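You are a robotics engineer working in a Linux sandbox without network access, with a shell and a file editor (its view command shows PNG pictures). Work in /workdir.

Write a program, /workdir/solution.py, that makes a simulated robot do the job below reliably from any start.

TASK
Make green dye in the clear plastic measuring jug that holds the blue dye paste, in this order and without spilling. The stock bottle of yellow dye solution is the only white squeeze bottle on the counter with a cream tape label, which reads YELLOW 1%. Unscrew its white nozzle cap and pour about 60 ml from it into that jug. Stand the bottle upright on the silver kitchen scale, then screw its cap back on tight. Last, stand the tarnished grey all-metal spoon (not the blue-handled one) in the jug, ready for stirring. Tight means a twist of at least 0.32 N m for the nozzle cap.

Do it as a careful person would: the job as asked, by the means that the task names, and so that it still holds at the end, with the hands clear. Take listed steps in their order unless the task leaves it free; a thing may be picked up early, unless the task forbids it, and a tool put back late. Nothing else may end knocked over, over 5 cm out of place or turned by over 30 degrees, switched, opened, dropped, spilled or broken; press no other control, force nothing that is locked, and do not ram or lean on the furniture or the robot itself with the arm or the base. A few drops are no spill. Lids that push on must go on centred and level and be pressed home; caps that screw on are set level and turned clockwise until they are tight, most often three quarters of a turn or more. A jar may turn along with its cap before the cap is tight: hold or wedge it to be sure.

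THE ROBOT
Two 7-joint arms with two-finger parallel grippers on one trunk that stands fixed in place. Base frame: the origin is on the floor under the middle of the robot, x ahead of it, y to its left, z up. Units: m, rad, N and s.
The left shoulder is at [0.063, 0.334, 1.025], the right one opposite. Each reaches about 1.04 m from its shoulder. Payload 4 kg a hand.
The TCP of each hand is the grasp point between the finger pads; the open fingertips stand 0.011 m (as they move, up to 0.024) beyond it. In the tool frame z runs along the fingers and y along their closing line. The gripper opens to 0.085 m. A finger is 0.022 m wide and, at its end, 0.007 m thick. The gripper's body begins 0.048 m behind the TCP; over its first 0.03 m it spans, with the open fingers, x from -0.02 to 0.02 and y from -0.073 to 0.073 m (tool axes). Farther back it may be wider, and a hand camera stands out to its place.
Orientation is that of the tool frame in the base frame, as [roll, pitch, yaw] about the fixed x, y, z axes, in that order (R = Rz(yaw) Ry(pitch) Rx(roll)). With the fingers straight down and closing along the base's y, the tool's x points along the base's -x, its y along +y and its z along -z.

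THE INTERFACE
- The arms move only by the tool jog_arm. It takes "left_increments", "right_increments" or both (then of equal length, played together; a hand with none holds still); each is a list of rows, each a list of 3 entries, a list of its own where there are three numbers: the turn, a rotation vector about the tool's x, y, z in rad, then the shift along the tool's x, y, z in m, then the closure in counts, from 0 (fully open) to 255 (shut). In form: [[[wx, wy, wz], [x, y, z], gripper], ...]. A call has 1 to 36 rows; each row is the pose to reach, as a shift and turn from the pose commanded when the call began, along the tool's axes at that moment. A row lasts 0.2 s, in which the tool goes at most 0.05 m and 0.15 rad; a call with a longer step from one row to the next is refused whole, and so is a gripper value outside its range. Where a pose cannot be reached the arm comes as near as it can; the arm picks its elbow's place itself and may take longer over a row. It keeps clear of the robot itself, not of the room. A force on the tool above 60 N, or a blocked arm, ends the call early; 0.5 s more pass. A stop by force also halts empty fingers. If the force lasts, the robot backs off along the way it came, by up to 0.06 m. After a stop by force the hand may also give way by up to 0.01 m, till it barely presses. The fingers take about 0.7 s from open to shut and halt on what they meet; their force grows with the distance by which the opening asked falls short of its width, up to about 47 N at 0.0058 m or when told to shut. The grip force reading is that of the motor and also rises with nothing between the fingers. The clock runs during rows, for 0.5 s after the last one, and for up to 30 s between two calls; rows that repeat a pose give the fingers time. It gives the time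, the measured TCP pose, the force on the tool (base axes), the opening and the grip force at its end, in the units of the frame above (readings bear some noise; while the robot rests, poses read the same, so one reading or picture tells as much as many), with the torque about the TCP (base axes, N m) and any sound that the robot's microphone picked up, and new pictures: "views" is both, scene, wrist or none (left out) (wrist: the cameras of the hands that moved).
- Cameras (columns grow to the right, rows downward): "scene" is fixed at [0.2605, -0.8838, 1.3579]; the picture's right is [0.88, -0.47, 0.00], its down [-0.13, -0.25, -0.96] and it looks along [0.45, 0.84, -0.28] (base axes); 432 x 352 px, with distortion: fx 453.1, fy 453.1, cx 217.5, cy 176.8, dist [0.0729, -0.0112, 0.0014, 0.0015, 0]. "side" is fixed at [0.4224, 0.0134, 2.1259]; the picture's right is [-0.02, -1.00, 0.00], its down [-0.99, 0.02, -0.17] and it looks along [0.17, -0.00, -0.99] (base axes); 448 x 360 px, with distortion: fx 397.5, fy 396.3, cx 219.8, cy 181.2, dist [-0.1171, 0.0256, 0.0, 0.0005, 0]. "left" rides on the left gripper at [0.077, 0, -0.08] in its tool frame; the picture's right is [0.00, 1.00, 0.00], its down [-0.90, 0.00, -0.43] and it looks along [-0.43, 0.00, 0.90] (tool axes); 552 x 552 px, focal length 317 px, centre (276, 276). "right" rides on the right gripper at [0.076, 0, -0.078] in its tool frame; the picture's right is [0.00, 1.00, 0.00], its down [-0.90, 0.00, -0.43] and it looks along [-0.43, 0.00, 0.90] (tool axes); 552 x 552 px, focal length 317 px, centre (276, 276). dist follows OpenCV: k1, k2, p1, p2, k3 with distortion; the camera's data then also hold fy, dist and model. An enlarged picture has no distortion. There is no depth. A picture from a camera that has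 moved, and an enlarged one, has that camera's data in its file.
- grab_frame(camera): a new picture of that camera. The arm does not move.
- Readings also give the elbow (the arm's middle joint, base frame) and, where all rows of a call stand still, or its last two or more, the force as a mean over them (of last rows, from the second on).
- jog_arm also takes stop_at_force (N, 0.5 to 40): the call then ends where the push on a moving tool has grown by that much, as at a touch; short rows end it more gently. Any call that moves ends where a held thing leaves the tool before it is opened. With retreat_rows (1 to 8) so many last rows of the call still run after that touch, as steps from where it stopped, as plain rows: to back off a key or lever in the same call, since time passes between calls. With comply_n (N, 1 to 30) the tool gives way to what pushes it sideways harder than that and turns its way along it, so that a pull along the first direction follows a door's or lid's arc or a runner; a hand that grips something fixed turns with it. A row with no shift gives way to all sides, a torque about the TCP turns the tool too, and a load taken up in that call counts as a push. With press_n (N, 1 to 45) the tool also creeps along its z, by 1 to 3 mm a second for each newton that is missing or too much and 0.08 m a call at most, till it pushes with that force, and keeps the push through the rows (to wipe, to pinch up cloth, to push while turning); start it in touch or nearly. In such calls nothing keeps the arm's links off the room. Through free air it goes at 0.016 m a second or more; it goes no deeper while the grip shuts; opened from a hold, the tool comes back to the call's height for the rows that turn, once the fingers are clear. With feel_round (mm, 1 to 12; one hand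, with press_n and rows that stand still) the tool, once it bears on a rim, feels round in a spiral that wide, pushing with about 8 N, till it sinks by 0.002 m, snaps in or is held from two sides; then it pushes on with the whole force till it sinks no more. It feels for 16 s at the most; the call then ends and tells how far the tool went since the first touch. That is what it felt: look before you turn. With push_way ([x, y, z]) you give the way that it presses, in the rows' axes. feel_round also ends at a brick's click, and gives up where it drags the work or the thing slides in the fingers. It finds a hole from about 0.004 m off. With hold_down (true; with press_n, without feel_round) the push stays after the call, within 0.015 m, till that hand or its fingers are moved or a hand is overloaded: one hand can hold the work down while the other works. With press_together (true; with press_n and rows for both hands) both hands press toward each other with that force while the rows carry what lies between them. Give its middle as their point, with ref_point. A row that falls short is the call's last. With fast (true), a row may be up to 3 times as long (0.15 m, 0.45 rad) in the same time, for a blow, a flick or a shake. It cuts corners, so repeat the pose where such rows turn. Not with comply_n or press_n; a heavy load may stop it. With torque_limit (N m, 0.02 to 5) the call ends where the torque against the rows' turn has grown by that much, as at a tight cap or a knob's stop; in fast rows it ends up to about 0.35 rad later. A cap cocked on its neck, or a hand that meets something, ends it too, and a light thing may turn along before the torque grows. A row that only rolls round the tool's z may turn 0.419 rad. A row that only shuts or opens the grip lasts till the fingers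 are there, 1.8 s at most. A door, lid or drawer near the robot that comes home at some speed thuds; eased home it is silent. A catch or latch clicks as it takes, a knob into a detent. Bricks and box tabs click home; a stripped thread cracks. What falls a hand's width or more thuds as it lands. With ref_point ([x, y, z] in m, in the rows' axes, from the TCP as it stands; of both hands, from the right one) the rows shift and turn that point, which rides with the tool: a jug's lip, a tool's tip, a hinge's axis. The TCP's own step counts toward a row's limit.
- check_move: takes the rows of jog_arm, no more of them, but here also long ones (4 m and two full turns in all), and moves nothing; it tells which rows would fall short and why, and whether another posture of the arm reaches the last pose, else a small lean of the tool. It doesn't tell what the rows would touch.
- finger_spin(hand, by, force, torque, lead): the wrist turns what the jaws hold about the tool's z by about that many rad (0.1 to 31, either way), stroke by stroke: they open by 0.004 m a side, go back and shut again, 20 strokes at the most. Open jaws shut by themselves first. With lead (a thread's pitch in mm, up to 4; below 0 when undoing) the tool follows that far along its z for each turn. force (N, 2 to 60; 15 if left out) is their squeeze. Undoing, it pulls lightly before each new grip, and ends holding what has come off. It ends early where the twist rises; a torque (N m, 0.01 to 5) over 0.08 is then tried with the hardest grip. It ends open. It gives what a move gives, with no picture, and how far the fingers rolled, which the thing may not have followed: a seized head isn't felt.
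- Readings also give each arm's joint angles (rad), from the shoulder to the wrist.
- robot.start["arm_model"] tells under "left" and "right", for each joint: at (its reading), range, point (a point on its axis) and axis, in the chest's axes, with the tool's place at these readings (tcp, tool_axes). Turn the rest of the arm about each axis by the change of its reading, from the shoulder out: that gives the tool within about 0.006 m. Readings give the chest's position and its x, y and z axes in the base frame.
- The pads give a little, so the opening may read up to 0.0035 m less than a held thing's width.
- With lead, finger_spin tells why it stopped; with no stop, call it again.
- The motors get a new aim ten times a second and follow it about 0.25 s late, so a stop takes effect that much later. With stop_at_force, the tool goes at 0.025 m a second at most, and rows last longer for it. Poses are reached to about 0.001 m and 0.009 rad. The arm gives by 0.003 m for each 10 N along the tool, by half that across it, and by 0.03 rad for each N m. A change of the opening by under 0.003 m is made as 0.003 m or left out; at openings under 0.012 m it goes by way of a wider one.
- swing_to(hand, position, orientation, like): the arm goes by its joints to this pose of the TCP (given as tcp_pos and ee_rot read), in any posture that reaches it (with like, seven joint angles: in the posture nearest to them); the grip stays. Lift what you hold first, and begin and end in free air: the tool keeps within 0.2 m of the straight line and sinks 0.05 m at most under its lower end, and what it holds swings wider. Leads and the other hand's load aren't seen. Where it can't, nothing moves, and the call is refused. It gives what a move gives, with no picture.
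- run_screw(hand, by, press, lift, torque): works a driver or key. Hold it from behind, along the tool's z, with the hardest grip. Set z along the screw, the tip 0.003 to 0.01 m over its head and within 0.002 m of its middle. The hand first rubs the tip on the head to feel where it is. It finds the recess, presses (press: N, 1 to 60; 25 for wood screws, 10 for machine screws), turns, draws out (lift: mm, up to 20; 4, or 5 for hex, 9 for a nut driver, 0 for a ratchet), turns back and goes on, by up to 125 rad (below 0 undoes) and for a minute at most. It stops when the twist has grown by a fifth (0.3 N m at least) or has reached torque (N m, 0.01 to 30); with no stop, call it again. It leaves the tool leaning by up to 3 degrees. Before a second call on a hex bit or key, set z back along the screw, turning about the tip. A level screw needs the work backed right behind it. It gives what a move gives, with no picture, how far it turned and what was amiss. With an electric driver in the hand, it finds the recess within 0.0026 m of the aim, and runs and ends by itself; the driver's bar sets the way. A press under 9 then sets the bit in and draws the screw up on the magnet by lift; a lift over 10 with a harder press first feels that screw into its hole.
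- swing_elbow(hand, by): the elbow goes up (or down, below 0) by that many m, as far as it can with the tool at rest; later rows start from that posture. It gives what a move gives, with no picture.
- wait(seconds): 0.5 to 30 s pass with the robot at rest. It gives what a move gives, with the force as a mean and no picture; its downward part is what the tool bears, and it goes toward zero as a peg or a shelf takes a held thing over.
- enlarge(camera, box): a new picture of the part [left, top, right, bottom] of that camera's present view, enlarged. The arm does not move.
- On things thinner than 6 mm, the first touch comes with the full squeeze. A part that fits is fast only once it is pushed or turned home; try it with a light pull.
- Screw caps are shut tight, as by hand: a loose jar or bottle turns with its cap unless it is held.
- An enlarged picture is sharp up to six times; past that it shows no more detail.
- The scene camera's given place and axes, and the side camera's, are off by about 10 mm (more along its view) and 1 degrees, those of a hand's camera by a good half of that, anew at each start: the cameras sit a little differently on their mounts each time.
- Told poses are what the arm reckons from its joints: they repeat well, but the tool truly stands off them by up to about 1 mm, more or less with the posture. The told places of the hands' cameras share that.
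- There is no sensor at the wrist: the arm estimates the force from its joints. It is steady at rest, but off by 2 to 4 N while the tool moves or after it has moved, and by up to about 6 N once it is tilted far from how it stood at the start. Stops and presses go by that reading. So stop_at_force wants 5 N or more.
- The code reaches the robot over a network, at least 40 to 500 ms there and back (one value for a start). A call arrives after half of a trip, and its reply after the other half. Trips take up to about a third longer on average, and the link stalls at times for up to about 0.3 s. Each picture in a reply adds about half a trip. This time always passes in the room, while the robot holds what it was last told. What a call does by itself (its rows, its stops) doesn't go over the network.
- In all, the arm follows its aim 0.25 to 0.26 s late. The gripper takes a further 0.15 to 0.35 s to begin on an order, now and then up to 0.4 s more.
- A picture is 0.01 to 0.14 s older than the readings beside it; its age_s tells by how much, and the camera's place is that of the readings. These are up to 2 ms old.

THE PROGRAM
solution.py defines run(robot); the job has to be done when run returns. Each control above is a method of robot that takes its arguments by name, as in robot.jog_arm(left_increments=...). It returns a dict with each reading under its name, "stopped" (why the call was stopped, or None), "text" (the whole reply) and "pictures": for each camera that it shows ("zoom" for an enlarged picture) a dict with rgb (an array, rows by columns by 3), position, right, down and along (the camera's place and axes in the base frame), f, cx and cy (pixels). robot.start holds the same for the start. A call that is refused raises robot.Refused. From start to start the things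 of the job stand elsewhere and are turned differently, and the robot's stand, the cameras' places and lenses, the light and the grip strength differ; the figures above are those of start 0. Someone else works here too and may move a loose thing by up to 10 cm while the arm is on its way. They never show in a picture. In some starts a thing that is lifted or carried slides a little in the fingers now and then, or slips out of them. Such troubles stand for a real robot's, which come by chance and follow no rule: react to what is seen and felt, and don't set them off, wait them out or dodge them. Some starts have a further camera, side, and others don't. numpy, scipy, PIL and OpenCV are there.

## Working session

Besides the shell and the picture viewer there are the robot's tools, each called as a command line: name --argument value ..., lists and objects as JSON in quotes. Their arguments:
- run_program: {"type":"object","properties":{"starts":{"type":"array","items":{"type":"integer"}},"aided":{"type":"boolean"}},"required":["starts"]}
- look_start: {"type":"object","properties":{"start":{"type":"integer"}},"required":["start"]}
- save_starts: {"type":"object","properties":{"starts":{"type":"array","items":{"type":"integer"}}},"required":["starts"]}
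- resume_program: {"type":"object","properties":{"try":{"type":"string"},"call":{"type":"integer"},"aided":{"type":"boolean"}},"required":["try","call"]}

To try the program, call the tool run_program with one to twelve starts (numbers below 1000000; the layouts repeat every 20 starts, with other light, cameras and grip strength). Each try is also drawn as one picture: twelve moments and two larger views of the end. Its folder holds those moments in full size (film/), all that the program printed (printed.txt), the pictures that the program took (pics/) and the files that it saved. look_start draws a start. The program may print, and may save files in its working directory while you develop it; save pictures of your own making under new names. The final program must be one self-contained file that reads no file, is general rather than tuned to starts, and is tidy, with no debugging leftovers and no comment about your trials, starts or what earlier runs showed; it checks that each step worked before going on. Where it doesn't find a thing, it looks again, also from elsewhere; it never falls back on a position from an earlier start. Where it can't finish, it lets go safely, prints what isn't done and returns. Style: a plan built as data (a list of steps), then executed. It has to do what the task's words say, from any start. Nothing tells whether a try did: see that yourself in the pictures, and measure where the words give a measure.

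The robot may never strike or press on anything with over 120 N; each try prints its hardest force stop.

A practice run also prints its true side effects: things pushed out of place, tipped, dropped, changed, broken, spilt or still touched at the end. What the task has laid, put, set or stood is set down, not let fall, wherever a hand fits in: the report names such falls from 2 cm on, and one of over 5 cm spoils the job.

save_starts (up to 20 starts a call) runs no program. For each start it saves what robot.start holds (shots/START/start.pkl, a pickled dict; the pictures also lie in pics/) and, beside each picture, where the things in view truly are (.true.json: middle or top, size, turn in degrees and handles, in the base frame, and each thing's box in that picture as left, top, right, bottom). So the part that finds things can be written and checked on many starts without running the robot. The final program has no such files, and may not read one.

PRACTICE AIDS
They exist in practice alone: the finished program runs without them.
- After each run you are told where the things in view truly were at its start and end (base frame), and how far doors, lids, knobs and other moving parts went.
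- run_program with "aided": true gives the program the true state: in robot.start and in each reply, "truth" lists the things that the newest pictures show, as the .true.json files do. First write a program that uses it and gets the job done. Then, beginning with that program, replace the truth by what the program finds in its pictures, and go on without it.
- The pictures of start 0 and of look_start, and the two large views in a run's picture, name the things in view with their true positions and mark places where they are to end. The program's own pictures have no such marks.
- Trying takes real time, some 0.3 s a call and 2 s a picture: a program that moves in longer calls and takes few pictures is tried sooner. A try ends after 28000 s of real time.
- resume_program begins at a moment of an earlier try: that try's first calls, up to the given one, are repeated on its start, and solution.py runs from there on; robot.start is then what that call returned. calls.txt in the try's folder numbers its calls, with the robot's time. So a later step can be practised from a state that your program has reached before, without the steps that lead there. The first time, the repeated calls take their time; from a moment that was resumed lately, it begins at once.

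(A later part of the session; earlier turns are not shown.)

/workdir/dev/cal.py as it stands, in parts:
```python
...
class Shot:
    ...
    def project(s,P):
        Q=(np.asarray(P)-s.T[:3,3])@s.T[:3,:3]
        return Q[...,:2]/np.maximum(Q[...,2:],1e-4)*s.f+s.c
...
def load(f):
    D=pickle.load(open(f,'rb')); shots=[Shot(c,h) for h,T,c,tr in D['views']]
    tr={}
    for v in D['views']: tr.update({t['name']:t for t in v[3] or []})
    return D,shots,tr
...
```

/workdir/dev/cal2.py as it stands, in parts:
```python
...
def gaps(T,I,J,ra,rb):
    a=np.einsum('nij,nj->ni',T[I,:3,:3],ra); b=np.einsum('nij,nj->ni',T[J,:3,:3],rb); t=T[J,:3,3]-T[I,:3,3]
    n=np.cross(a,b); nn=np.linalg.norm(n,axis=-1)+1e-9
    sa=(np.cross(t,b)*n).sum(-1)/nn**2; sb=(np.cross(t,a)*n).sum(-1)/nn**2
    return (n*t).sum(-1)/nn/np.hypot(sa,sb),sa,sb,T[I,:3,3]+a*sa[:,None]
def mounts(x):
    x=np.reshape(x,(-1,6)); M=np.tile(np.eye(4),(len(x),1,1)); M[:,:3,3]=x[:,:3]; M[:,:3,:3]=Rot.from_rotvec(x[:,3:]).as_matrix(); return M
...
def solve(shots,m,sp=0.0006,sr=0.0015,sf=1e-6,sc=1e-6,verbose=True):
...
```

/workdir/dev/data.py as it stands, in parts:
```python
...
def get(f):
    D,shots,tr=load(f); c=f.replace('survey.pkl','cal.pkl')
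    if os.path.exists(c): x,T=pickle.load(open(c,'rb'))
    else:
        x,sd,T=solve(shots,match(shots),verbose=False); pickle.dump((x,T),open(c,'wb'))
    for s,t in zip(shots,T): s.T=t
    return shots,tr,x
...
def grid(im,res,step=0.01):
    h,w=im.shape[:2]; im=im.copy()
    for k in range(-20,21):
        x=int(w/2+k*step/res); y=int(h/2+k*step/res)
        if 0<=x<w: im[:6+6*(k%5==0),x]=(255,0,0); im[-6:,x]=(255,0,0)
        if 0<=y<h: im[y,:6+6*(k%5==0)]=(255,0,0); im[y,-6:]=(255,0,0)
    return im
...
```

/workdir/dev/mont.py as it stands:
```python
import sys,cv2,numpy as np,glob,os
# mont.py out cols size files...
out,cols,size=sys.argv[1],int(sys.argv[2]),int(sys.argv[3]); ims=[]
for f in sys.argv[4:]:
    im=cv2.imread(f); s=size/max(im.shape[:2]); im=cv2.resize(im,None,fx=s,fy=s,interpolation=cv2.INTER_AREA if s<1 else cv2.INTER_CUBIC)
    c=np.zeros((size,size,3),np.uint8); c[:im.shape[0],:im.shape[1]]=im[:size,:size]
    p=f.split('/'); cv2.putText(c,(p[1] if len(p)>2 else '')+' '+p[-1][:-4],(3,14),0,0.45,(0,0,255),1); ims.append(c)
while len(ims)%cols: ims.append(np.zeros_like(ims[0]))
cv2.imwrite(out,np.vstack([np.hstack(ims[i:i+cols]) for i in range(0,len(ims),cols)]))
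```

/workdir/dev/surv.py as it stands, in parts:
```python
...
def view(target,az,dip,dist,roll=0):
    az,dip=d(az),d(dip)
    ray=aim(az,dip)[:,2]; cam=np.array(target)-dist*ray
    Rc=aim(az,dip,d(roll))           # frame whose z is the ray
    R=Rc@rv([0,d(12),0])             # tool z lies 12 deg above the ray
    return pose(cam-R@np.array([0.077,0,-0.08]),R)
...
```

View /workdir/m.png

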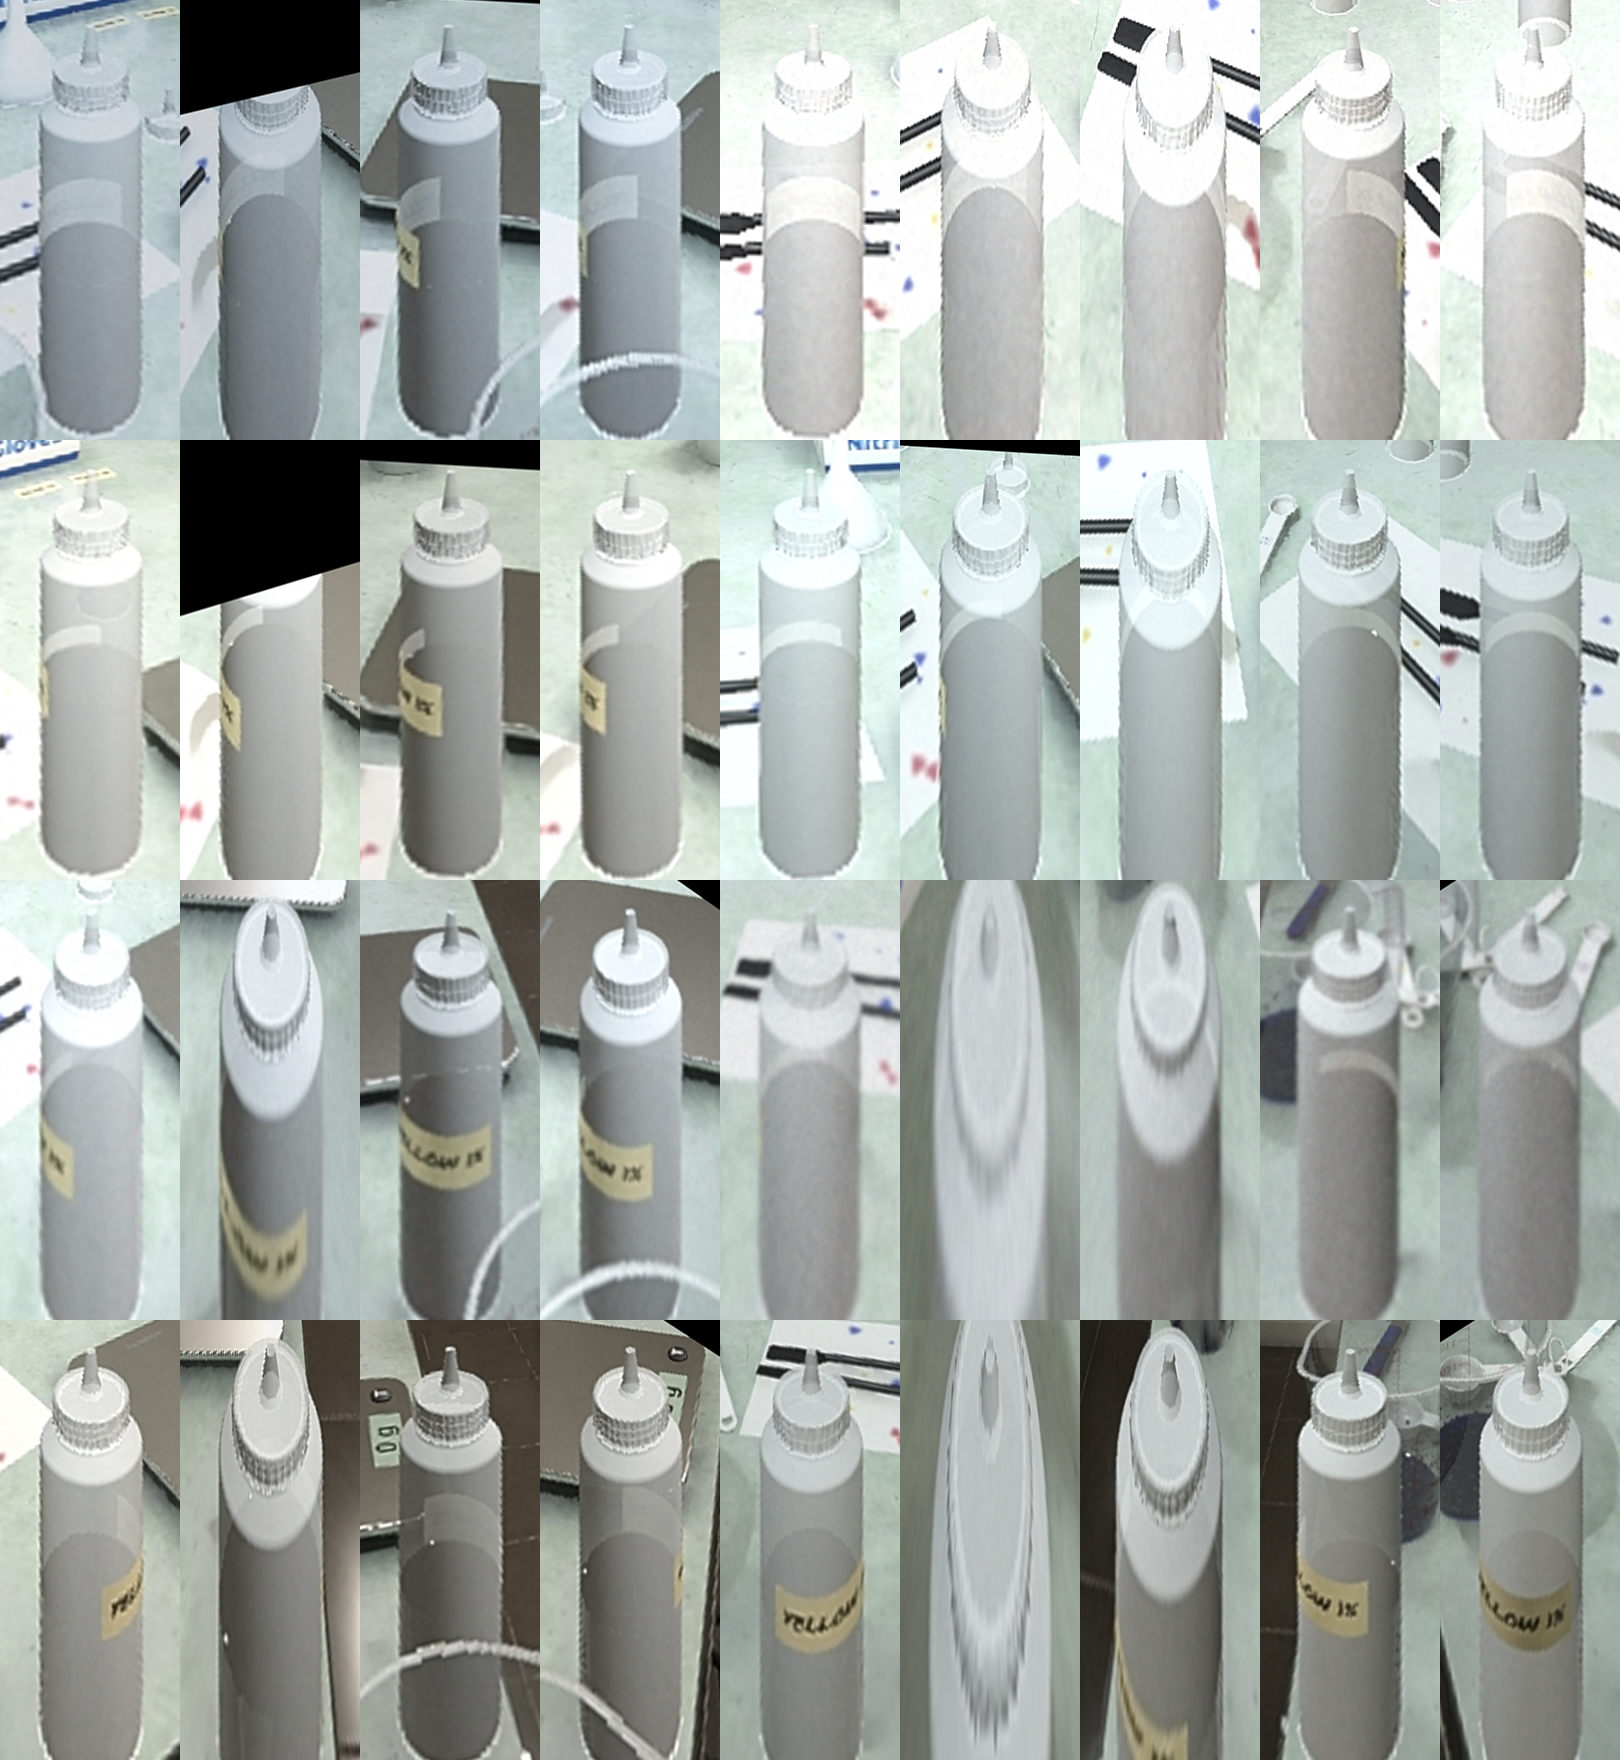

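```bash
cd /workdir; python dev/mont.py m.png 3 552 runs/004_start0/pics/005_left.png runs/004_start0/pics/008_left.png runs/004_start0/pics/049_left.png runs/004_start0/pics/048_right.png runs/005_start0/pics/100_left.png runs/005_start0/pics/101_right.png
```

```text
(no output)
```

View /workdir/m.png

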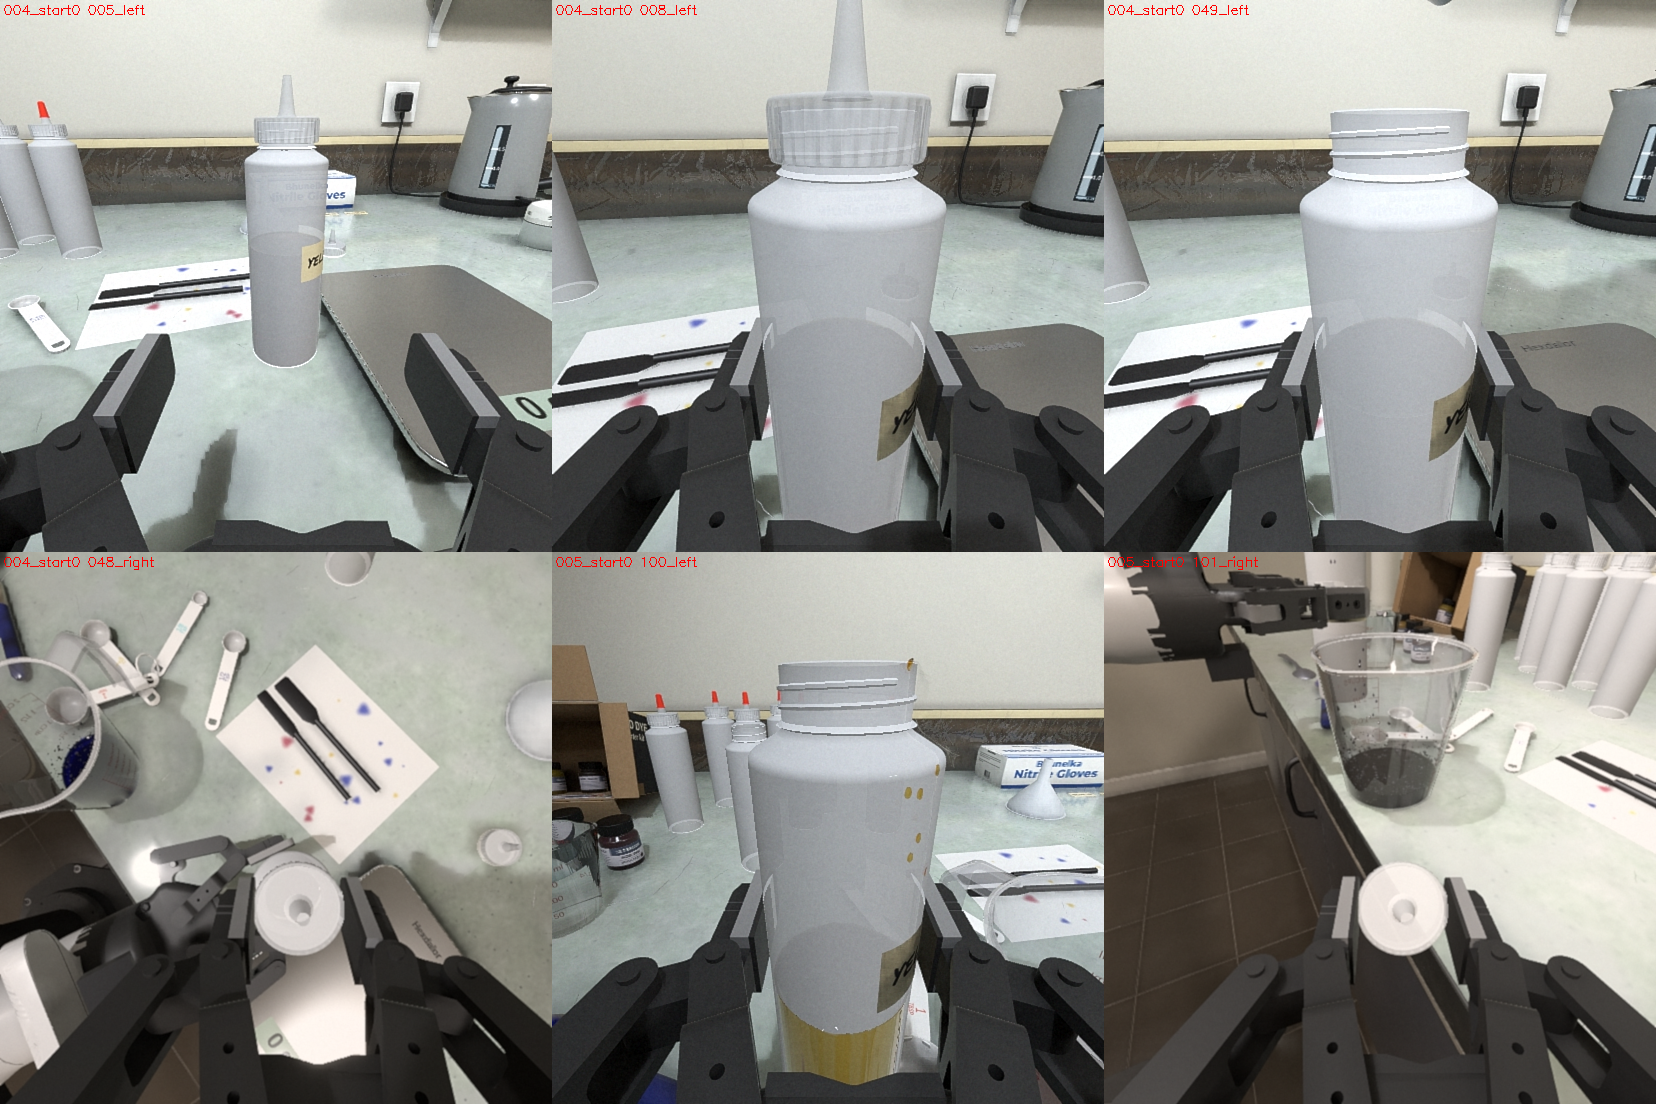

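```bash
cd /workdir/dev; cat >> data.py <<'E'
def pic(f,hand=None,M=None):
    j=json.load(open(f.replace('.png','.json'))); j['rgb']=cv2.imread(f)[...,::-1].copy()
    return j
E
cat > t1.py <<'E'
from data import *
shots,tr,x=get('/workdir/runs/012_start0/survey.pkl'); print(x[:12]*1000)
M=mounts(x[:12])
print(json.load(open('/workdir/runs/004_start0/pics/008_left.json')))
for n in ('005','008','049'):
    f=f'/workdir/runs/004_start0/pics/{n}_left.true.json'
    if os.path.exists(f): print([t for t in json.load(open(f))['things'] if t['name'] in('nozzle cap','dye stock bottle')])
print(tr['nozzle cap'],tr['dye stock bottle'])
ims=[]
for n in ('008','049'):
    s=Shot(pic(f'/workdir/runs/004_start0/pics/{n}_left.png'),'left',M[0])
    foot=np.array([0.744,-0.221,0.9]); print(s.T[:3,3]-foot)
    d=foot-s.T[:3,3]; u=np.array([d[1],-d[0],0]); u/=np.linalg.norm(u)
    res=0.0001
    a,b=np.meshgrid((np.arange(700)+0.5)*res-0.035,0.2-(np.arange(900)+0.5)*res)
    uv=s.project(foot+a[...,None]*u+b[...,None]*UP).astype(np.float32)
    ims.append(grid(cv2.remap(s.rgb,uv[...,0],uv[...,1],cv2.INTER_CUBIC),res,0.005))
cv2.imwrite('/workdir/m.png',np.hstack(ims)[...,::-1])
E
python t1.py
```

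```text
[ -2.9579   3.0559   1.2455   3.3078  -5.8023   6.5081  -9.0691  -4.3998 -12.9321  -8.3527   2.7829  -4.9589]
{'position': [0.6625, -0.2076, 1.0607], 'right': [-0.1691, -0.9856, -0.0013], 'down': [-0.4223, 0.0736, -0.9035], 'along': [0.8906, -0.1522, -0.4286], 'f': 317.1, 'cx': 276.0, 'cy': 276.0, 'age_s': 0.049}
{'name': 'nozzle cap', 'centre': [0.744, -0.221, 1.068], 'size': [0.038, 0.038, 0.034], 'yaw': -11.0, 'tilt': 0, 'foot_top_z': [1.051, 1.085]} {'name': 'dye stock bottle', 'centre': [0.744, -0.221, 0.981], 'size': [0.051, 0.051, 0.162], 'yaw': -11.0, 'tilt': 0, 'foot_top_z': [0.9, 1.061]}
[-0.0812  0.0164  0.1574]
[-0.0813  0.0162  0.1576]
```

View /workdir/m.png

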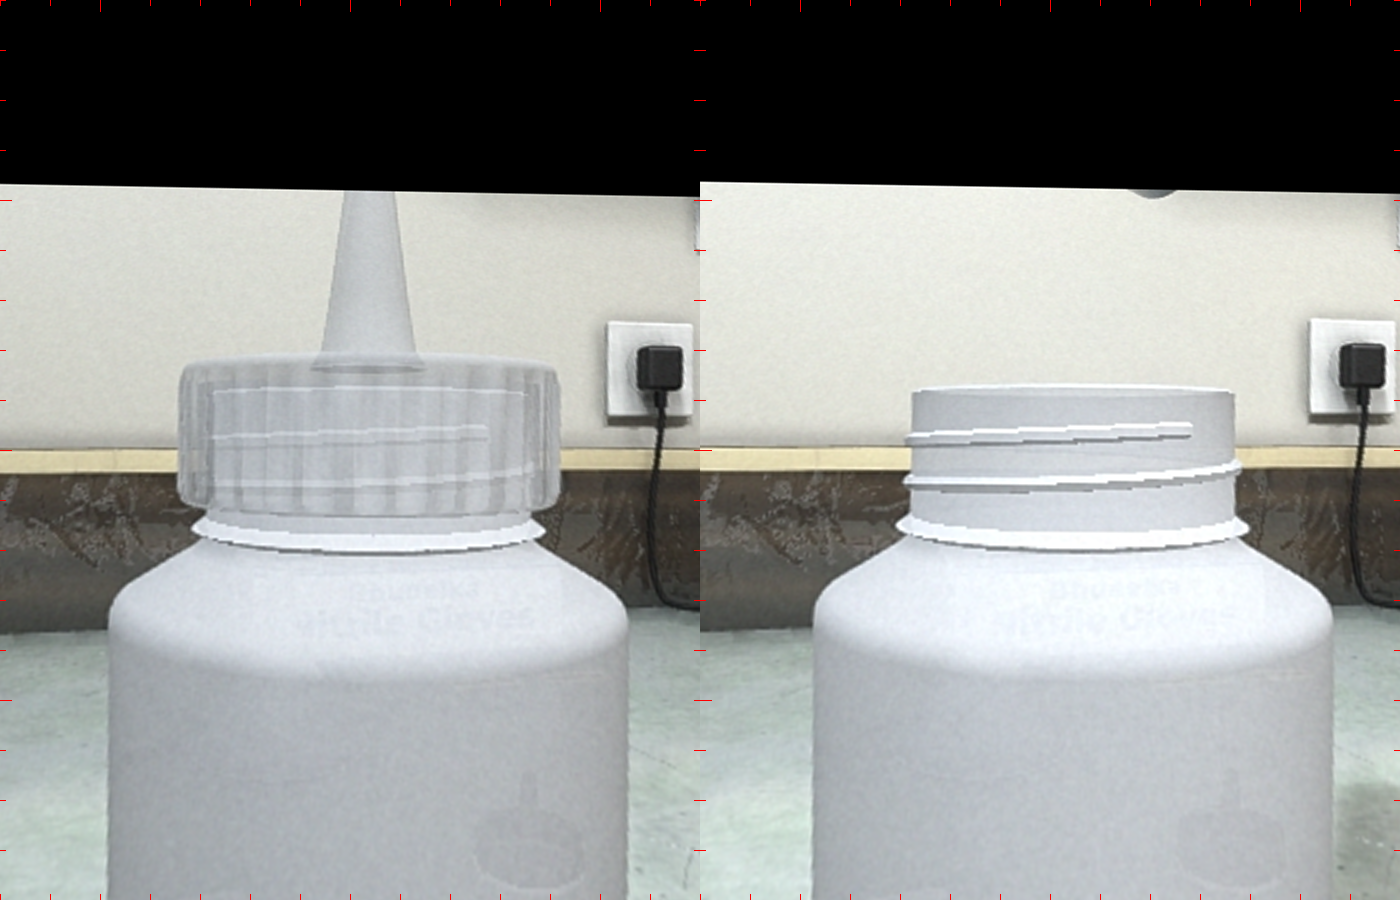

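```bash
cd /workdir/dev; cat > part1.py <<'E'
"""Make green dye: uncap the yellow stock, pour 60 ml into the jug, recap the bottle on the scale,
and stand the grey spoon in the jug.

The left hand holds, pours and places the bottle and fetches the spoon; the right hand works the cap.
Everything is found by fitting outlines to the edges in the hand cameras' pictures.
"""
import math
from math import radians

import cv2
import numpy as np
from scipy.spatial.transform import Rotation

UP = np.array([0.0, 0.0, 1.0])
COUNTER = 0.90                                  # height of the work top
WORK_AREA = ((0.46, 0.98), (-0.62, 0.70))       # the part of it that is searched
CAMERA_IN_TOOL = np.array([0.077, 0.0, -0.08])

BOTTLE_RADIUS = 0.0253
NECK_RADIUS, NECK_TOP = 0.0162, 0.1615
LABEL_SPAN = (0.062, 0.090)
CAP_RADIUS, CAP_HEIGHT, CAP_SEAT = 0.019, 0.0135, 0.164     # the seat is the height of its top when tight
JUG_RADIUS, JUG_HEIGHT = 0.0552, 0.111
SCALE_HEIGHT = 0.018


class Trouble(Exception):
    """A step cannot be finished."""


# ---------------------------------------------------------------- geometry

def pose(position, rotation=np.eye(3)):
    frame = np.eye(4)
    frame[:3, :3], frame[:3, 3] = rotation, position
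    return frame


def poses(rows):
    """Frames for rows of a shift and a rotation vector."""
    rows = np.reshape(rows, (-1, 6))
    frames = np.tile(np.eye(4), (len(rows), 1, 1))
    frames[:, :3, 3], frames[:, :3, :3] = rows[:, :3], Rotation.from_rotvec(rows[:, 3:]).as_matrix()
    return frames


def turn(vector):
    return Rotation.from_rotvec(vector).as_matrix()


def turn_between(a, b):
    """Rotation vector, in the base axes, that takes frame a's axes to frame b's."""
    return Rotation.from_matrix(b[:3, :3] @ a[:3, :3].T).as_rotvec()


def shifted(frame, shift):
    return pose(frame[:3, 3] + shift, frame[:3, :3])


def turned(frame, vector, about):
    return pose(about + turn(vector) @ (frame[:3, 3] - about), turn(vector) @ frame[:3, :3])


def place(frame, point):
    return np.asarray(point) @ frame[:3, :3].T + frame[:3, 3]


def heading(azimuth):
    return np.array([math.cos(azimuth), math.sin(azimuth), 0.0])


def bearing(vector):
    return math.atan2(vector[1], vector[0])


def aim(azimuth, dip, roll=0.0):
    """Tool axes with z at this azimuth and dip, the camera on top before the roll."""
    z = heading(azimuth) * math.cos(dip) - UP * math.sin(dip)
    x = heading(azimuth) * math.sin(dip) + UP * math.cos(dip)
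    return np.column_stack([x, np.cross(z, x), z]) @ turn(UP * roll)


def lean(frame):
    return math.acos(min(1.0, frame[2, 2]))


def apart(a, b):
    return float(np.linalg.norm(a[:3, 3] - b[:3, 3]))


def vantage(target, azimuth, dip, distance, roll=0.0):
    """Tool pose whose camera sees the target clear of the fingers (angles in degrees)."""
    sight = aim(radians(azimuth), radians(dip), radians(roll))
    axes = sight @ turn([0, radians(13), 0])
    return pose(np.asarray(target) - distance * sight[:, 2] - axes @ CAMERA_IN_TOOL, axes)


# ---------------------------------------------------------------- pictures

def lookup(image, uv):
    flat = np.asarray(uv, np.float32).reshape(-1, 2)
    padded = np.resize(flat, (-(-len(flat) // 1024), 1024, 2))
    values = cv2.remap(image, padded, None, cv2.INTER_LINEAR)
    return values.reshape(-1, image.shape[2])[:len(flat)].reshape(*np.shape(uv)[:-1], -1)


def edge_field(image, free):
    """Contrast-normalised edges as doubled-angle vectors, with the mask as a third layer."""
    smooth = cv2.GaussianBlur(image, (0, 0), 0.8)
    gx, gy = (cv2.Sobel(smooth, -1, dx, 1 - dx) / 8 for dx in (1, 0))
    energy = (gx * gx + gy * gy).mean(2)
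    grain = 3 * float(np.median(energy[free > 0.5])) if free.max() > 0.5 else 0.0
    weight = free / (cv2.GaussianBlur(energy, (0, 0), 3) + grain + 0.5)
    return np.dstack([(gx * gx - gy * gy).mean(2) * weight, 2 * (gx * gy).mean(2) * weight, free])


class Shot:
    """A picture from a hand camera, with the camera's pose."""

    def __init__(self, picture, hand, mount, hide_fingers=True):
        self.hand = hand
        self.rgb = np.asarray(picture["rgb"], np.float32)
        self.focal = picture["f"]
        self.centre = np.array([picture["cx"], picture["cy"]]) - 0.5
        axes = np.column_stack([picture["right"], picture["down"], picture["along"]])
        self.told = pose(picture["position"], Rotation.from_matrix(axes).as_matrix())
        self.pose = self.told @ mount
        rows, columns = np.indices(self.rgb.shape[:2])
        across, down = (columns - self.centre[0]) / self.focal, (rows - self.centre[1]) / self.focal
        fingers = (down > 0.70) | ((down > 0.12) & (abs(across) > 0.26))
        self.free = np.float32(~fingers if hide_fingers else np.ones_like(fingers))
        self.fields = {}

    def project(self, points):
        local = (points - self.pose[:3, 3]) @ self.pose[:3, :3]
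        return local[..., :2] / np.maximum(local[..., 2:], 1e-3) * self.focal + self.centre

    def colours(self, points):
        """Red, green, blue and whether the point is in view."""
        return lookup(np.dstack([self.rgb, self.free]), self.project(points))

    def edges(self, blur):
        if 0 not in self.fields:
            self.fields[0] = edge_field(self.rgb, self.free)
        if blur not in self.fields:
            self.fields[blur] = cv2.GaussianBlur(self.fields[0], (0, 0), blur)
        return self.fields[blur]


def matched_rays(shots):
    """Rays to features that two pictures share: both pictures' numbers and both rays."""
    found = []
    for shot in shots:
        grey = cv2.cvtColor(np.uint8(shot.rgb), cv2.COLOR_RGB2GRAY)
        sift = cv2.SIFT_create(1500, contrastThreshold=0.02, enable_precise_upscale=True)
        points, looks = sift.detectAndCompute(grey, np.uint8(shot.free))
        if len(points) < 2:
            raise Trouble(f"the {shot.hand} camera shows nothing")
        rays = np.c_[(cv2.KeyPoint_convert(points) - shot.centre) / shot.focal, np.ones(len(points))]
        found.append((rays / np.linalg.norm(rays, axis=1)[:, None], np.sqrt(looks / looks.sum(1)[:, None])))
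    pairs = []
    for i, (rays_i, looks_i) in enumerate(found):
        for j, (rays_j, looks_j) in enumerate(found[:i]):
            unlike = 1 - looks_i @ looks_j.T
            best, rows = np.argsort(unlike, axis=1)[:, :2], np.arange(len(unlike))
            sure = unlike[rows, best[:, 0]] < 0.64 * unlike[rows, best[:, 1]]
            sure &= unlike.argmin(0)[best[:, 0]] == rows
            pairs.append(np.c_[np.tile([i, j], (sure.sum(), 1)), rays_i[sure], rays_j[best[sure, 0]]])
    return np.vstack(pairs)


def ray_misses(cameras, pairs):
    """By what angle each pair of rays misses, how far off they meet, and at what height."""
    first, second = cameras[pairs[:, 0].astype(int)], cameras[pairs[:, 1].astype(int)]
    a = np.einsum("nij,nj->ni", first[:, :3, :3], pairs[:, 2:5])
    b = np.einsum("nij,nj->ni", second[:, :3, :3], pairs[:, 5:8])
    base, normal = second[:, :3, 3] - first[:, :3, 3], np.cross(a, b)
    sine = np.linalg.norm(normal, axis=1) + 1e-9
    ranges = np.array([(np.cross(base, ray) * normal).sum(1) / sine ** 2 for ray in (b, a)])
    miss = (normal * base).sum(1) / sine / np.hypot(*ranges)
    return miss, ranges, first[:, 2, 3] + a[:, 2] * ranges[0], sine


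def calibrate(shots):
    """How each hand camera truly sits on its mount, from features seen from several poses."""
    told = np.array([shot.told for shot in shots])
    side = np.array([shot.hand == "right" for shot in shots], int)
    pairs = matched_rays(shots)
    miss, ranges, _, _ = ray_misses(told, pairs)
    pairs = pairs[(abs(miss) < 0.04) & (ranges.min(0) > 0.15) & (ranges.max(0) < 2)]
    spread = np.r_[np.tile([0.006] * 3 + [0.008] * 3, 2), np.tile([0.0006] * 3 + [0.0015] * 3, len(shots))]

    def cameras(x):
        frames = poses(x * spread)
        return told @ frames[2:] @ frames[side]

    def errors(x):
        miss, ranges, height, sine = ray_misses(cameras(x), pairs)
        return np.r_[miss, np.where(sine > 0.25, (height - COUNTER) * 1.0, 1.0)]

    x = np.zeros(len(spread))
    for tolerance in (0.01, 0.005, 0.003, 0.002, 0.0015, 0.0015, 0.0015, 0.0015):
        error = errors(x)
        slope = np.array([(errors(x + 1e-3 * unit) - error) / 1e-3 for unit in np.eye(len(x))]).T
        weight = (tolerance / (tolerance ** 2 + error ** 2)) ** 2
        weight[len(pairs):] *= PLANE * (abs(error[len(pairs):]) < 0.02) * (tolerance < 0.004)
        slope[weight == 0] = 0
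        x -= np.linalg.solve(slope.T @ (slope * weight[:, None]) + np.eye(len(x)), slope.T @ (weight * error) + x)
    for shot, camera in zip(shots, cameras(x)):
        shot.pose = camera
    agreeing = int((abs(errors(x)[:len(pairs)]) < 0.003).sum())
    return dict(zip(("left", "right"), poses(x * spread))), agreeing
PLANE = 0.3

# ---------------------------------------------------------------- outlines

def lathed(sides=(), rings=()):
    """Outline of a round thing. Sides are (r, z) to (r, z) with a count; rings are r, z, two angles
    from the line to the eye, and a count. The outline maps eyes to edge points and directions."""
    rows = [[r0 + (r1 - r0) * t, z0 + (z1 - z0) * t, 0, side, r1 - r0, z1 - z0, 0]
            for (r0, z0), (r1, z1), count in sides for t in (np.arange(count) + 0.5) / count for side in (-1, 1)]
    rows += [[r, z, radians(first + (last - first) * t), 0, 0, 0, 1]
             for r, z, first, last, count in rings for t in (np.arange(count) + 0.5) / count]
    r, z, angle, side, outward, upward, around = np.float32(rows).T

    def outline(eyes):
        grazing = np.arccos(np.minimum(1, r / (np.hypot(eyes[:, :1], eyes[:, 1:2]) + 1e-6)))
        at = np.arctan2(eyes[:, 1:2], eyes[:, :1]) + angle + side * grazing
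        cos, sin = np.cos(at), np.sin(at)
        return (np.stack([r * cos, r * sin, z + 0 * at], -1),
                np.stack([outward * cos - around * sin, outward * sin + around * cos, upward + 0 * at], -1))
    return outline


def drawn(*loops, step=0.005):
    """Outline made of closed loops of (x, y, z) corners."""
    points, ways = [], []
    for loop in loops:
        for a, b in zip(loop, np.roll(loop, -1, 0)):
            count = max(1, round(np.linalg.norm(b - a) / step))
            points += [a + (b - a) * (k + 0.5) / count for k in range(count)]
            ways += [b - a] * count
    return lambda eyes: (np.float32([points]), np.float32([ways]))


def rounded(x, y, z, half_x, half_y, corner):
    return np.array([[x + math.copysign(half_x - corner, math.cos(q + 0.8)) + corner * math.cos(q + a),
                      y + math.copysign(half_y - corner, math.sin(q + 0.8)) + corner * math.sin(q + a), z]
                     for q in np.arange(4) * math.pi / 2 for a in np.linspace(0, math.pi / 2, 4)][:])


def mirrored(half):
    half = np.array(half) / 1000
    return np.vstack([half, half[::-1] * [1, -1, 1]])


STANDING_BOTTLE = lathed(
    sides=[((BOTTLE_RADIUS, 0.005), (BOTTLE_RADIUS, 0.137), 14), ((CAP_RADIUS, 0.152), (CAP_RADIUS, 0.163), 2),
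           ((0.0046, 0.166), (0.0022, 0.184), 3)],
    rings=[(0.0248, 0.001, -75, 75, 10), (0.0186, CAP_SEAT, -180, 180, 14)])
JUG = lathed(rings=[(JUG_RADIUS - 0.0014, JUG_HEIGHT, -180, 180, 30), (JUG_RADIUS + 0.0014, JUG_HEIGHT, -174, 186, 30),
                    (0.0395, 0.004, -180, 180, 30)])
SCALE = drawn(rounded(-0.018, 0, SCALE_HEIGHT, 0.1095, 0.084, 0.018),          # plate, about the pan's middle
              rounded(-0.103, 0, SCALE_HEIGHT, 0.012, 0.030, 0.0005)[::4],     # display
              rounded(-0.104, -0.055, SCALE_HEIGHT, 0.0096, 0.0096, 0.0095), step=0.008)
SPOON = drawn(mirrored([(-94, 6, 1), (-83, 9, 2), (-35, 6.2, 6), (12, 4, 8), (26, 4.4, 6), (35, 8, 3), (41, 14.5, 2),
                        (50, 18.3, 2), (61, 19.5, 2), (72, 18, 2), (82, 14, 2), (89, 8.5, 2), (93, 2.5, 2)]))


def edge_hits(shot, outline, frames, blur):
    """For each frame and outline point: how well an edge lies along it, and whether it is in view."""
    camera = np.float32(np.linalg.inv(frames) @ shot.pose)
    points, ways = outline(camera[:, :3, 3])
    points, ways = (points - camera[:, None, :3, 3]) @ camera[:, :3, :3], ways @ camera[:, :3, :3]
    flat = points[..., :2] / np.maximum(points[..., 2:], 1e-3)
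    tx, ty = np.moveaxis(ways[..., :2] - flat * ways[..., 2:], -1, 0)
    field = lookup(shot.edges(blur), flat * np.float32(shot.focal) + np.float32(shot.centre))
    return (field[..., 0] * (ty * ty - tx * tx) - field[..., 1] * 2 * tx * ty) / (tx * tx + ty * ty + 1e-12), field[..., 2]


def support(shots, outline, frames, blur):
    total = seen = 0
    for shot in shots:
        hits, in_view = edge_hits(shot, outline, frames, blur)
        total, seen = total + hits.mean(1), seen + in_view.mean(1)
    return total / (np.maximum(seen, 0.7) + 0.1 * (len(shots) - 1))


def fit(shots, outline, start, spread, blur=3.0, stiffness=0.0):
    """Best frame near the start, and the share of its outline that lies on edges. The spread gives
    the doubt in shift and turn along the start's axes."""
    random = np.random.default_rng(0)
    spread = np.array(spread, float)
    mean, root = np.zeros(6), np.eye(6)
    count = 100 * np.count_nonzero(spread)
    for width in np.round(np.r_[np.geomspace(blur, 0.8, 7), [0.8] * 5] * 2) / 2:
        tries = (mean + random.standard_normal((count, 6)) @ root.T) * (spread > 0)
        worth = support(shots, outline, start @ poses(tries * spread), width) - stiffness * (tries ** 2).sum(1)
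        best = tries[np.argsort(-worth)[:count // 8]]
        root = np.linalg.cholesky((best - mean).T @ (best - mean) / len(best) * 1.3 + 1e-6 * np.eye(6))
        mean = best.mean(0)
    frame = start @ poses(mean * spread)
    hits, in_view = np.hstack([np.array(edge_hits(shot, outline, frame, 1.0))[:, 0] for shot in shots])
    return frame[0], float((hits > 0.6).sum() / max(in_view.sum(), 0.7 * len(hits) / len(shots)))


def counter_grid(area, step, height=COUNTER):
    x, y = np.meshgrid(np.arange(*area[0], step), np.arange(*area[1], step))
    return np.dstack([x, y, np.full_like(x, height)])


def peaks(worth, reach, count):
    top = worth >= cv2.dilate(np.float32(worth), np.ones((reach, reach)))
    return sorted(zip(*np.nonzero(top)), key=lambda cell: -worth[cell])[:count]


def round_things(shots, outline, area, count):
    """Likely places of an upright round thing, each with its share of edges."""
    grid = counter_grid(area, 0.005)
    worth = np.float32([support(shots, outline, poses(np.c_[rows.reshape(-1, 3), 0 * rows.reshape(-1, 3)]), 2.5)
                        for rows in grid])
    return [fit(shots, outline, pose(grid[cell]), [0.004, 0.004, 0, 0, 0, 0], 2.5) for cell in peaks(worth, 7, count)]


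def flat_things(shots, outline, area, count, step=0.002):
    """Likely poses of a flat thing, from the pictures laid onto its plane."""
    (points,), (ways,) = outline(None)
    grid = counter_grid(np.add(area, [-0.13, 0.13]), step, COUNTER + points[:, 2].mean())
    views = [shot.colours(grid) for shot in shots]
    field = sum(edge_field(view[..., :3], cv2.erode(np.floor(view[..., 3] + 0.01), np.ones((5, 5)))) for view in views)
    field = cv2.GaussianBlur(field[..., :2] / np.maximum(field[..., 2:], 1), (0, 0), 1.2)
    half = int(np.linalg.norm(points, axis=1).max() / step) + 2
    yaws, worth = np.radians(np.arange(0, 360, 4)), []
    for yaw in yaws:
        columns, rows = np.rint(points @ turn(UP * yaw).T / step).astype(int).T[:2] + half
        angle = 2 * (np.arctan2(ways[:, 1], ways[:, 0]) + yaw)
        kernel = np.zeros((2, 2 * half + 1, 2 * half + 1), np.float32)
        kernel[:, rows, columns] = -np.cos(angle), -np.sin(angle)
        worth.append(sum(cv2.filter2D(field[..., k], -1, kernel[k], borderType=cv2.BORDER_CONSTANT) for k in (0, 1)))
    best = np.argmax(worth, axis=0)
    starts = [pose([*grid[cell][:2], COUNTER], turn(UP * yaws[best[cell]])) for cell in peaks(np.max(worth, 0), 9, count)]
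    return [fit(shots, outline, start, [0.003, 0.003, 0, 0, 0, 0.04], 2.0) for start in starts]


# ---------------------------------------------------------------- telling things apart

def blueness(shots, points):
    """How much bluer than red and green these points look at their bluest, as a log ratio."""
    best = -1.0
    for shot in shots:
        seen = shot.colours(points)
        seen = seen[seen[:, 3] > 0.99]
        if len(seen) > len(points) / 2:
            best = max(best, float(np.median(np.log((seen[:, 2] + 8) / (seen[:, :2].mean(1) + 8)))))
    return best


def label_width(shots, bottle):
    """The widest arc of cream tape, in degrees, that any picture shows on this bottle."""
    widest = 0
    for shot in shots:
        angles = bearing(shot.pose[:3, 3] - bottle[:3, 3]) + np.radians(np.arange(-70, 71, 5))
        ring = bottle[:3, 3] + 0.0245 * np.c_[np.cos(angles), np.sin(angles), 0 * angles]
        yellow, clear = [], True
        for low, high in ((0.030, 0.052), (LABEL_SPAN[0] + 0.003, LABEL_SPAN[1] - 0.003), (0.100, 0.122)):
            seen = shot.colours(ring + np.linspace(low, high, 9)[:, None, None] * UP)
            yellow.append(np.median(np.log((seen[..., :2].mean(-1) + 8) / (seen[..., 2] + 8)), axis=0))
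            clear &= seen[..., 3].min(0) > 0.99
        widest = max(widest, 5 * int((clear & (yellow[1] - np.maximum(yellow[0], yellow[2]) > 0.1)).sum()))
    return widest
E
cat > t2.py <<'E'
import sys,glob,pickle,time; sys.path.insert(0,'/workdir/dev')
import part1 as S
from part1 import *
np.set_printoptions(precision=1,suppress=True,linewidth=170)
def load(f):
    D=pickle.load(open(f,'rb')); shots=[Shot(c,h,np.eye(4)) for h,T,c,tr in D['views']]
    tr={}
    for v in D['views']: tr.update({t['name']:t for t in v[3] or []})
    return shots,tr
def err(F,t): 
    p=np.array(t.get('top') or t['centre'])[:2]; return (F[:2,3]-p)*1000
if __name__=='__main__':
  for f in sorted(glob.glob('/workdir/runs/01[23]*/survey.pkl')):
   for S.PLANE in (0,0.3):
    shots,tr=load(f); t=time.time(); M,n=calibrate(shots); print(f[-26:],n,np.r_[M['left'][:3,3],M['right'][:3,3]]*1000,round(time.time()-t,1))
    for name,key,fn,ol,area,cnt in (('bottle','dye stock bottle',round_things,STANDING_BOTTLE,((0.46,0.98),(-0.5,0.3)),4),('jug','mixing jug',round_things,JUG,((0.46,0.85),(-0.3,0.3)),2),('scale','kitchen scale pan',flat_things,SCALE,((0.5,0.9),(-0.6,0.0)),2),('spoon','tarnished spoon',flat_things,SPOON,((0.46,0.85),(0.1,0.7)),4)):
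        t=time.time(); c=fn(shots,ol,area,cnt)
        ex={'bottle':lambda F:label_width(shots,F),'jug':lambda F:round(blueness(shots,place(F,counter_grid(((-.02,.02),(-.02,.02)),.005,.004).reshape(-1,3))),2),'scale':lambda F:round(math.degrees(bearing(F[:3,0])),1),'spoon':lambda F:(round(math.degrees(bearing(F[:3,0]))-tr[key]['yaw'],1),round(blueness(shots,place(F,np.linspace([-.085,0,.004],[0,0,.006],12))),2))}[name]
        print('  ',name,round(time.time()-t,1),*[f'{err(F,tr[key])} {q:.2f} {ex(F)} |' for F,q in c])
E
python t2.py
```

```text
runs/012_start0/survey.pkl 362 [ -2.6   3.1   2.   -9.1  -4.5 -13.2] 1.1
   bottle 1.8 [-0.5 -0.9] 0.72 120 | [157.7 400.3] 0.68 0 | [165.4 346. ] 0.27 0 | [-118.3  441.4] 0.21 0 |
   jug 1.0 [-0.5 -1.3] 0.67 1.01 | [   9.6 -283.1] 0.17 -0.03 |
   scale 1.9 [-2.4  0.2] 0.66 0.1 | [-39.2   0.1] 0.44 179.9 |
   spoon 1.9 [ 0.8 -2.6] 0.89 (0.1, 0.03) | [  -0.1 -208.7] 0.65 (159.6, 0.56) | [-63.9 223.7] 0.35 (185.5, -0.03) | [-67.5 407.9] 0.48 (175.0, -0.11) |
runs/012_start0/survey.pkl 359 [ -2.7   3.3   1.5  -8.9  -4.4 -12.8] 1.0
   bottle 1.6 [-0.1 -0.9] 0.69 120 | [158.1 401.2] 0.67 0 | [-54.3 490.2] 0.27 30 | [-118.3  500.8] 0.25 0 |
   jug 1.0 [-0.4 -0.8] 0.67 1.02 | [   9.7 -283.3] 0.17 -0.03 |
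   scale 1.8 [-2.3 -0.1] 0.64 0.1 | [-39.3  -0.2] 0.42 179.9 |
   spoon 1.9 [ 0.5 -2.2] 0.90 (0.2, 0.03) | [  -1.1 -213.1] 0.65 (159.1, 0.53) | [-64.5 222. ] 0.37 (185.8, -0.03) | [-68.3 408.2] 0.48 (175.0, -0.11) |
uns/013_start19/survey.pkl 462 [2.5 1.  3.6 2.7 0.  5.7] 0.9
   bottle 1.8 [ 1.6 -1.6] 0.80 40 | [158.8 332.9] 0.81 0 | [ 51.4 500.1] 0.45 0 | [188.8 290.6] 0.23 0 |
   jug 1.1 [ 0.2 -0.5] 0.71 1.14 | [-86.6 291.7] 0.21 0.01 |
   scale 1.9 [ 0.6 -3.1] 0.76 -0.0 | [-35.2  -3.1] 0.54 180.0 |
   spoon 2.0 [0.8 0.1] 0.85 (-0.2, 0.07) | [   6.2 -170.2] 0.64 (162.0, 0.6) | [-65.   47.6] 0.52 (0.4, -0.07) | [-65.  194.5] 0.60 (0.2, -0.06) |
uns/013_start19/survey.pkl 463 [2.7 1.1 4.2 2.7 0.  6.5] 0.9
   bottle 1.8 [ 1.4 -1.3] 0.80 40 | [158.4 332.9] 0.80 0 | [ 49.7 501.7] 0.42 0 | [188.4 290.6] 0.23 0 |
   jug 1.1 [ 0.2 -0.5] 0.72 1.14 | [-86.8 291.5] 0.22 0.01 |
   scale 1.9 [ 0.5 -2.4] 0.76 0.1 | [-35.4  -2.4] 0.54 180.0 |
   spoon 1.9 [0.3 0.2] 0.85 (-0.3, 0.07) | [   4.7 -173.3] 0.65 (162.2, 0.61) | [ 10.4 -42. ] 0.49 (10.1, 0.08) | [-65.2 202.5] 0.59 (0.6, -0.05) |
runs/013_start2/survey.pkl 641 [ 0.5 -2.1 -6.9 -1.1  4.7  0.8] 0.8
   bottle 1.8 [-0.1 -0.3] 0.82 65 | [140.7 381. ] 0.82 0 | [ 35.5 547. ] 0.42 0 | [138.4 326.4] 0.24 0 |
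   jug 1.1 [-0.4 -0.4] 0.71 0.99 | [-86.7 293.6] 0.19 -0.09 |
   scale 1.8 [-0.9  0.8] 0.75 0.2 | [-36.9   1.1] 0.51 179.6 |
   spoon 1.9 [ 0.5 -0.1] 0.89 (0.0, -0.0) | [   5.4 -249.7] 0.65 (-16.9, 0.59) | [-63.7 118.8] 0.59 (-178.5, -0.15) | [-63.8 118.8] 0.60 (-178.6, -0.15) |
runs/013_start2/survey.pkl 639 [ 0.4 -2.1 -6.3 -1.2  4.6  1.5] 0.8
   bottle 1.8 [-0.1 -0.2] 0.80 65 | [140.3 380.8] 0.81 0 | [ 34.6 546.9] 0.43 0 | [138.  326.3] 0.23 0 |
   jug 1.1 [-0.4 -0.5] 0.71 1.0 | [-86.8 294. ] 0.18 -0.08 |
   scale 1.9 [-1.   1.3] 0.74 0.2 | [-37.1   1.8] 0.50 179.6 |
   spoon 1.9 [ 0.2 -0.1] 0.89 (0.0, -0.0) | [   5.  -250.2] 0.65 (-16.7, 0.6) | [-63.9 118.5] 0.60 (-178.5, -0.15) | [-63.9 118.5] 0.60 (-178.5, -0.15) |
runs/013_start4/survey.pkl 1147 [ 4.2 -6.1 -5.4 -5.8  2.4  2.4] 1.5
   bottle 1.8 [-0.3 -0.1] 0.83 125 | [210.3 333.8] 0.79 0 | [311.9 172.8] 0.81 0 | [328.9 289.9] 0.65 0 |
   jug 1.1 [-0.6 -0.2] 0.74 1.09 | [35.4 99.4] 0.17 0.02 |
   scale 1.8 [-1.   1.4] 0.75 0.2 | [-36.8   1.4] 0.52 -180.0 |
   spoon 2.0 [ 0.9 -2.2] 0.76 (0.5, 0.03) | [  38.7 -306.2] 0.57 (166.5, 0.52) | [-19.2 -24.1] 0.34 (0.9, -0.03) | [ -17.3 -127.1] 0.33 (171.5, -0.08) |
runs/013_start4/survey.pkl 1149 [ 4.1 -6.4 -4.1 -6.   2.2  3.5] 1.4
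   bottle 1.8 [-0.1 -0. ] 0.81 125 | [211.1 333.7] 0.82 0 | [311.6 172.2] 0.80 0 | [327.9 288.8] 0.66 0 |
   jug 1.1 [-0.1 -0.4] 0.73 1.09 | [35.  98.3] 0.18 0.02 |
   scale 1.9 [-1.   2.2] 0.74 0.4 | [-36.7   2.4] 0.50 -179.9 |
   spoon 2.0 [ 0.9 -2.6] 0.73 (0.4, 0.03) | [  38.5 -306.8] 0.53 (166.3, 0.53) | [-19.1 -24.3] 0.34 (0.8, -0.03) | [-18.   51.2] 0.39 (2.7, -0.04) |
runs/013_start7/survey.pkl 1081 [ 1.  -0.6 -7.7  0.4 -3.9  8.8] 0.9
   bottle 1.8 [370.7 175.1] 0.84 0 | [269.3 336.9] 0.85 0 | [-0.2 -0.5] 0.83 125 | [385.8 291.9] 0.81 0 |
   jug 1.1 [-0.6 -0.5] 0.68 1.06 | [232.4 -54.3] 0.18 0.0 |
   scale 1.9 [-0.6 -1.3] 0.76 0.1 | [-36.5  -1.4] 0.53 -179.9 |
   spoon 2.0 [-0.3  0.2] 0.86 (-0.3, -0.04) | [   5.  -169.7] 0.61 (162.3, 0.51) | [-64.3 206.5] 0.49 (178.0, -0.2) | [ 10.4 -43.1] 0.48 (10.2, -0.05) |
runs/013_start7/survey.pkl 1083 [ 0.9 -0.6 -8.1  0.3 -4.   8.6] 1.1
   bottle 1.8 [370.9 175.1] 0.84 0 | [269.5 337. ] 0.86 0 | [-0.3 -0.6] 0.83 125 | [385.9 291.9] 0.80 0 |
   jug 1.0 [-0.5 -0.6] 0.68 1.06 | [232.4 -54.3] 0.18 0.0 |
   scale 1.8 [-0.6 -1.5] 0.76 0.1 | [-36.4  -1.6] 0.53 -180.0 |
   spoon 1.9 [-0.2  0.2] 0.87 (-0.3, -0.04) | [   5.1 -169.7] 0.61 (162.3, 0.51) | [-64.2 207.4] 0.49 (177.9, -0.21) | [ 10.5 -43.1] 0.47 (10.2, -0.05) |
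```

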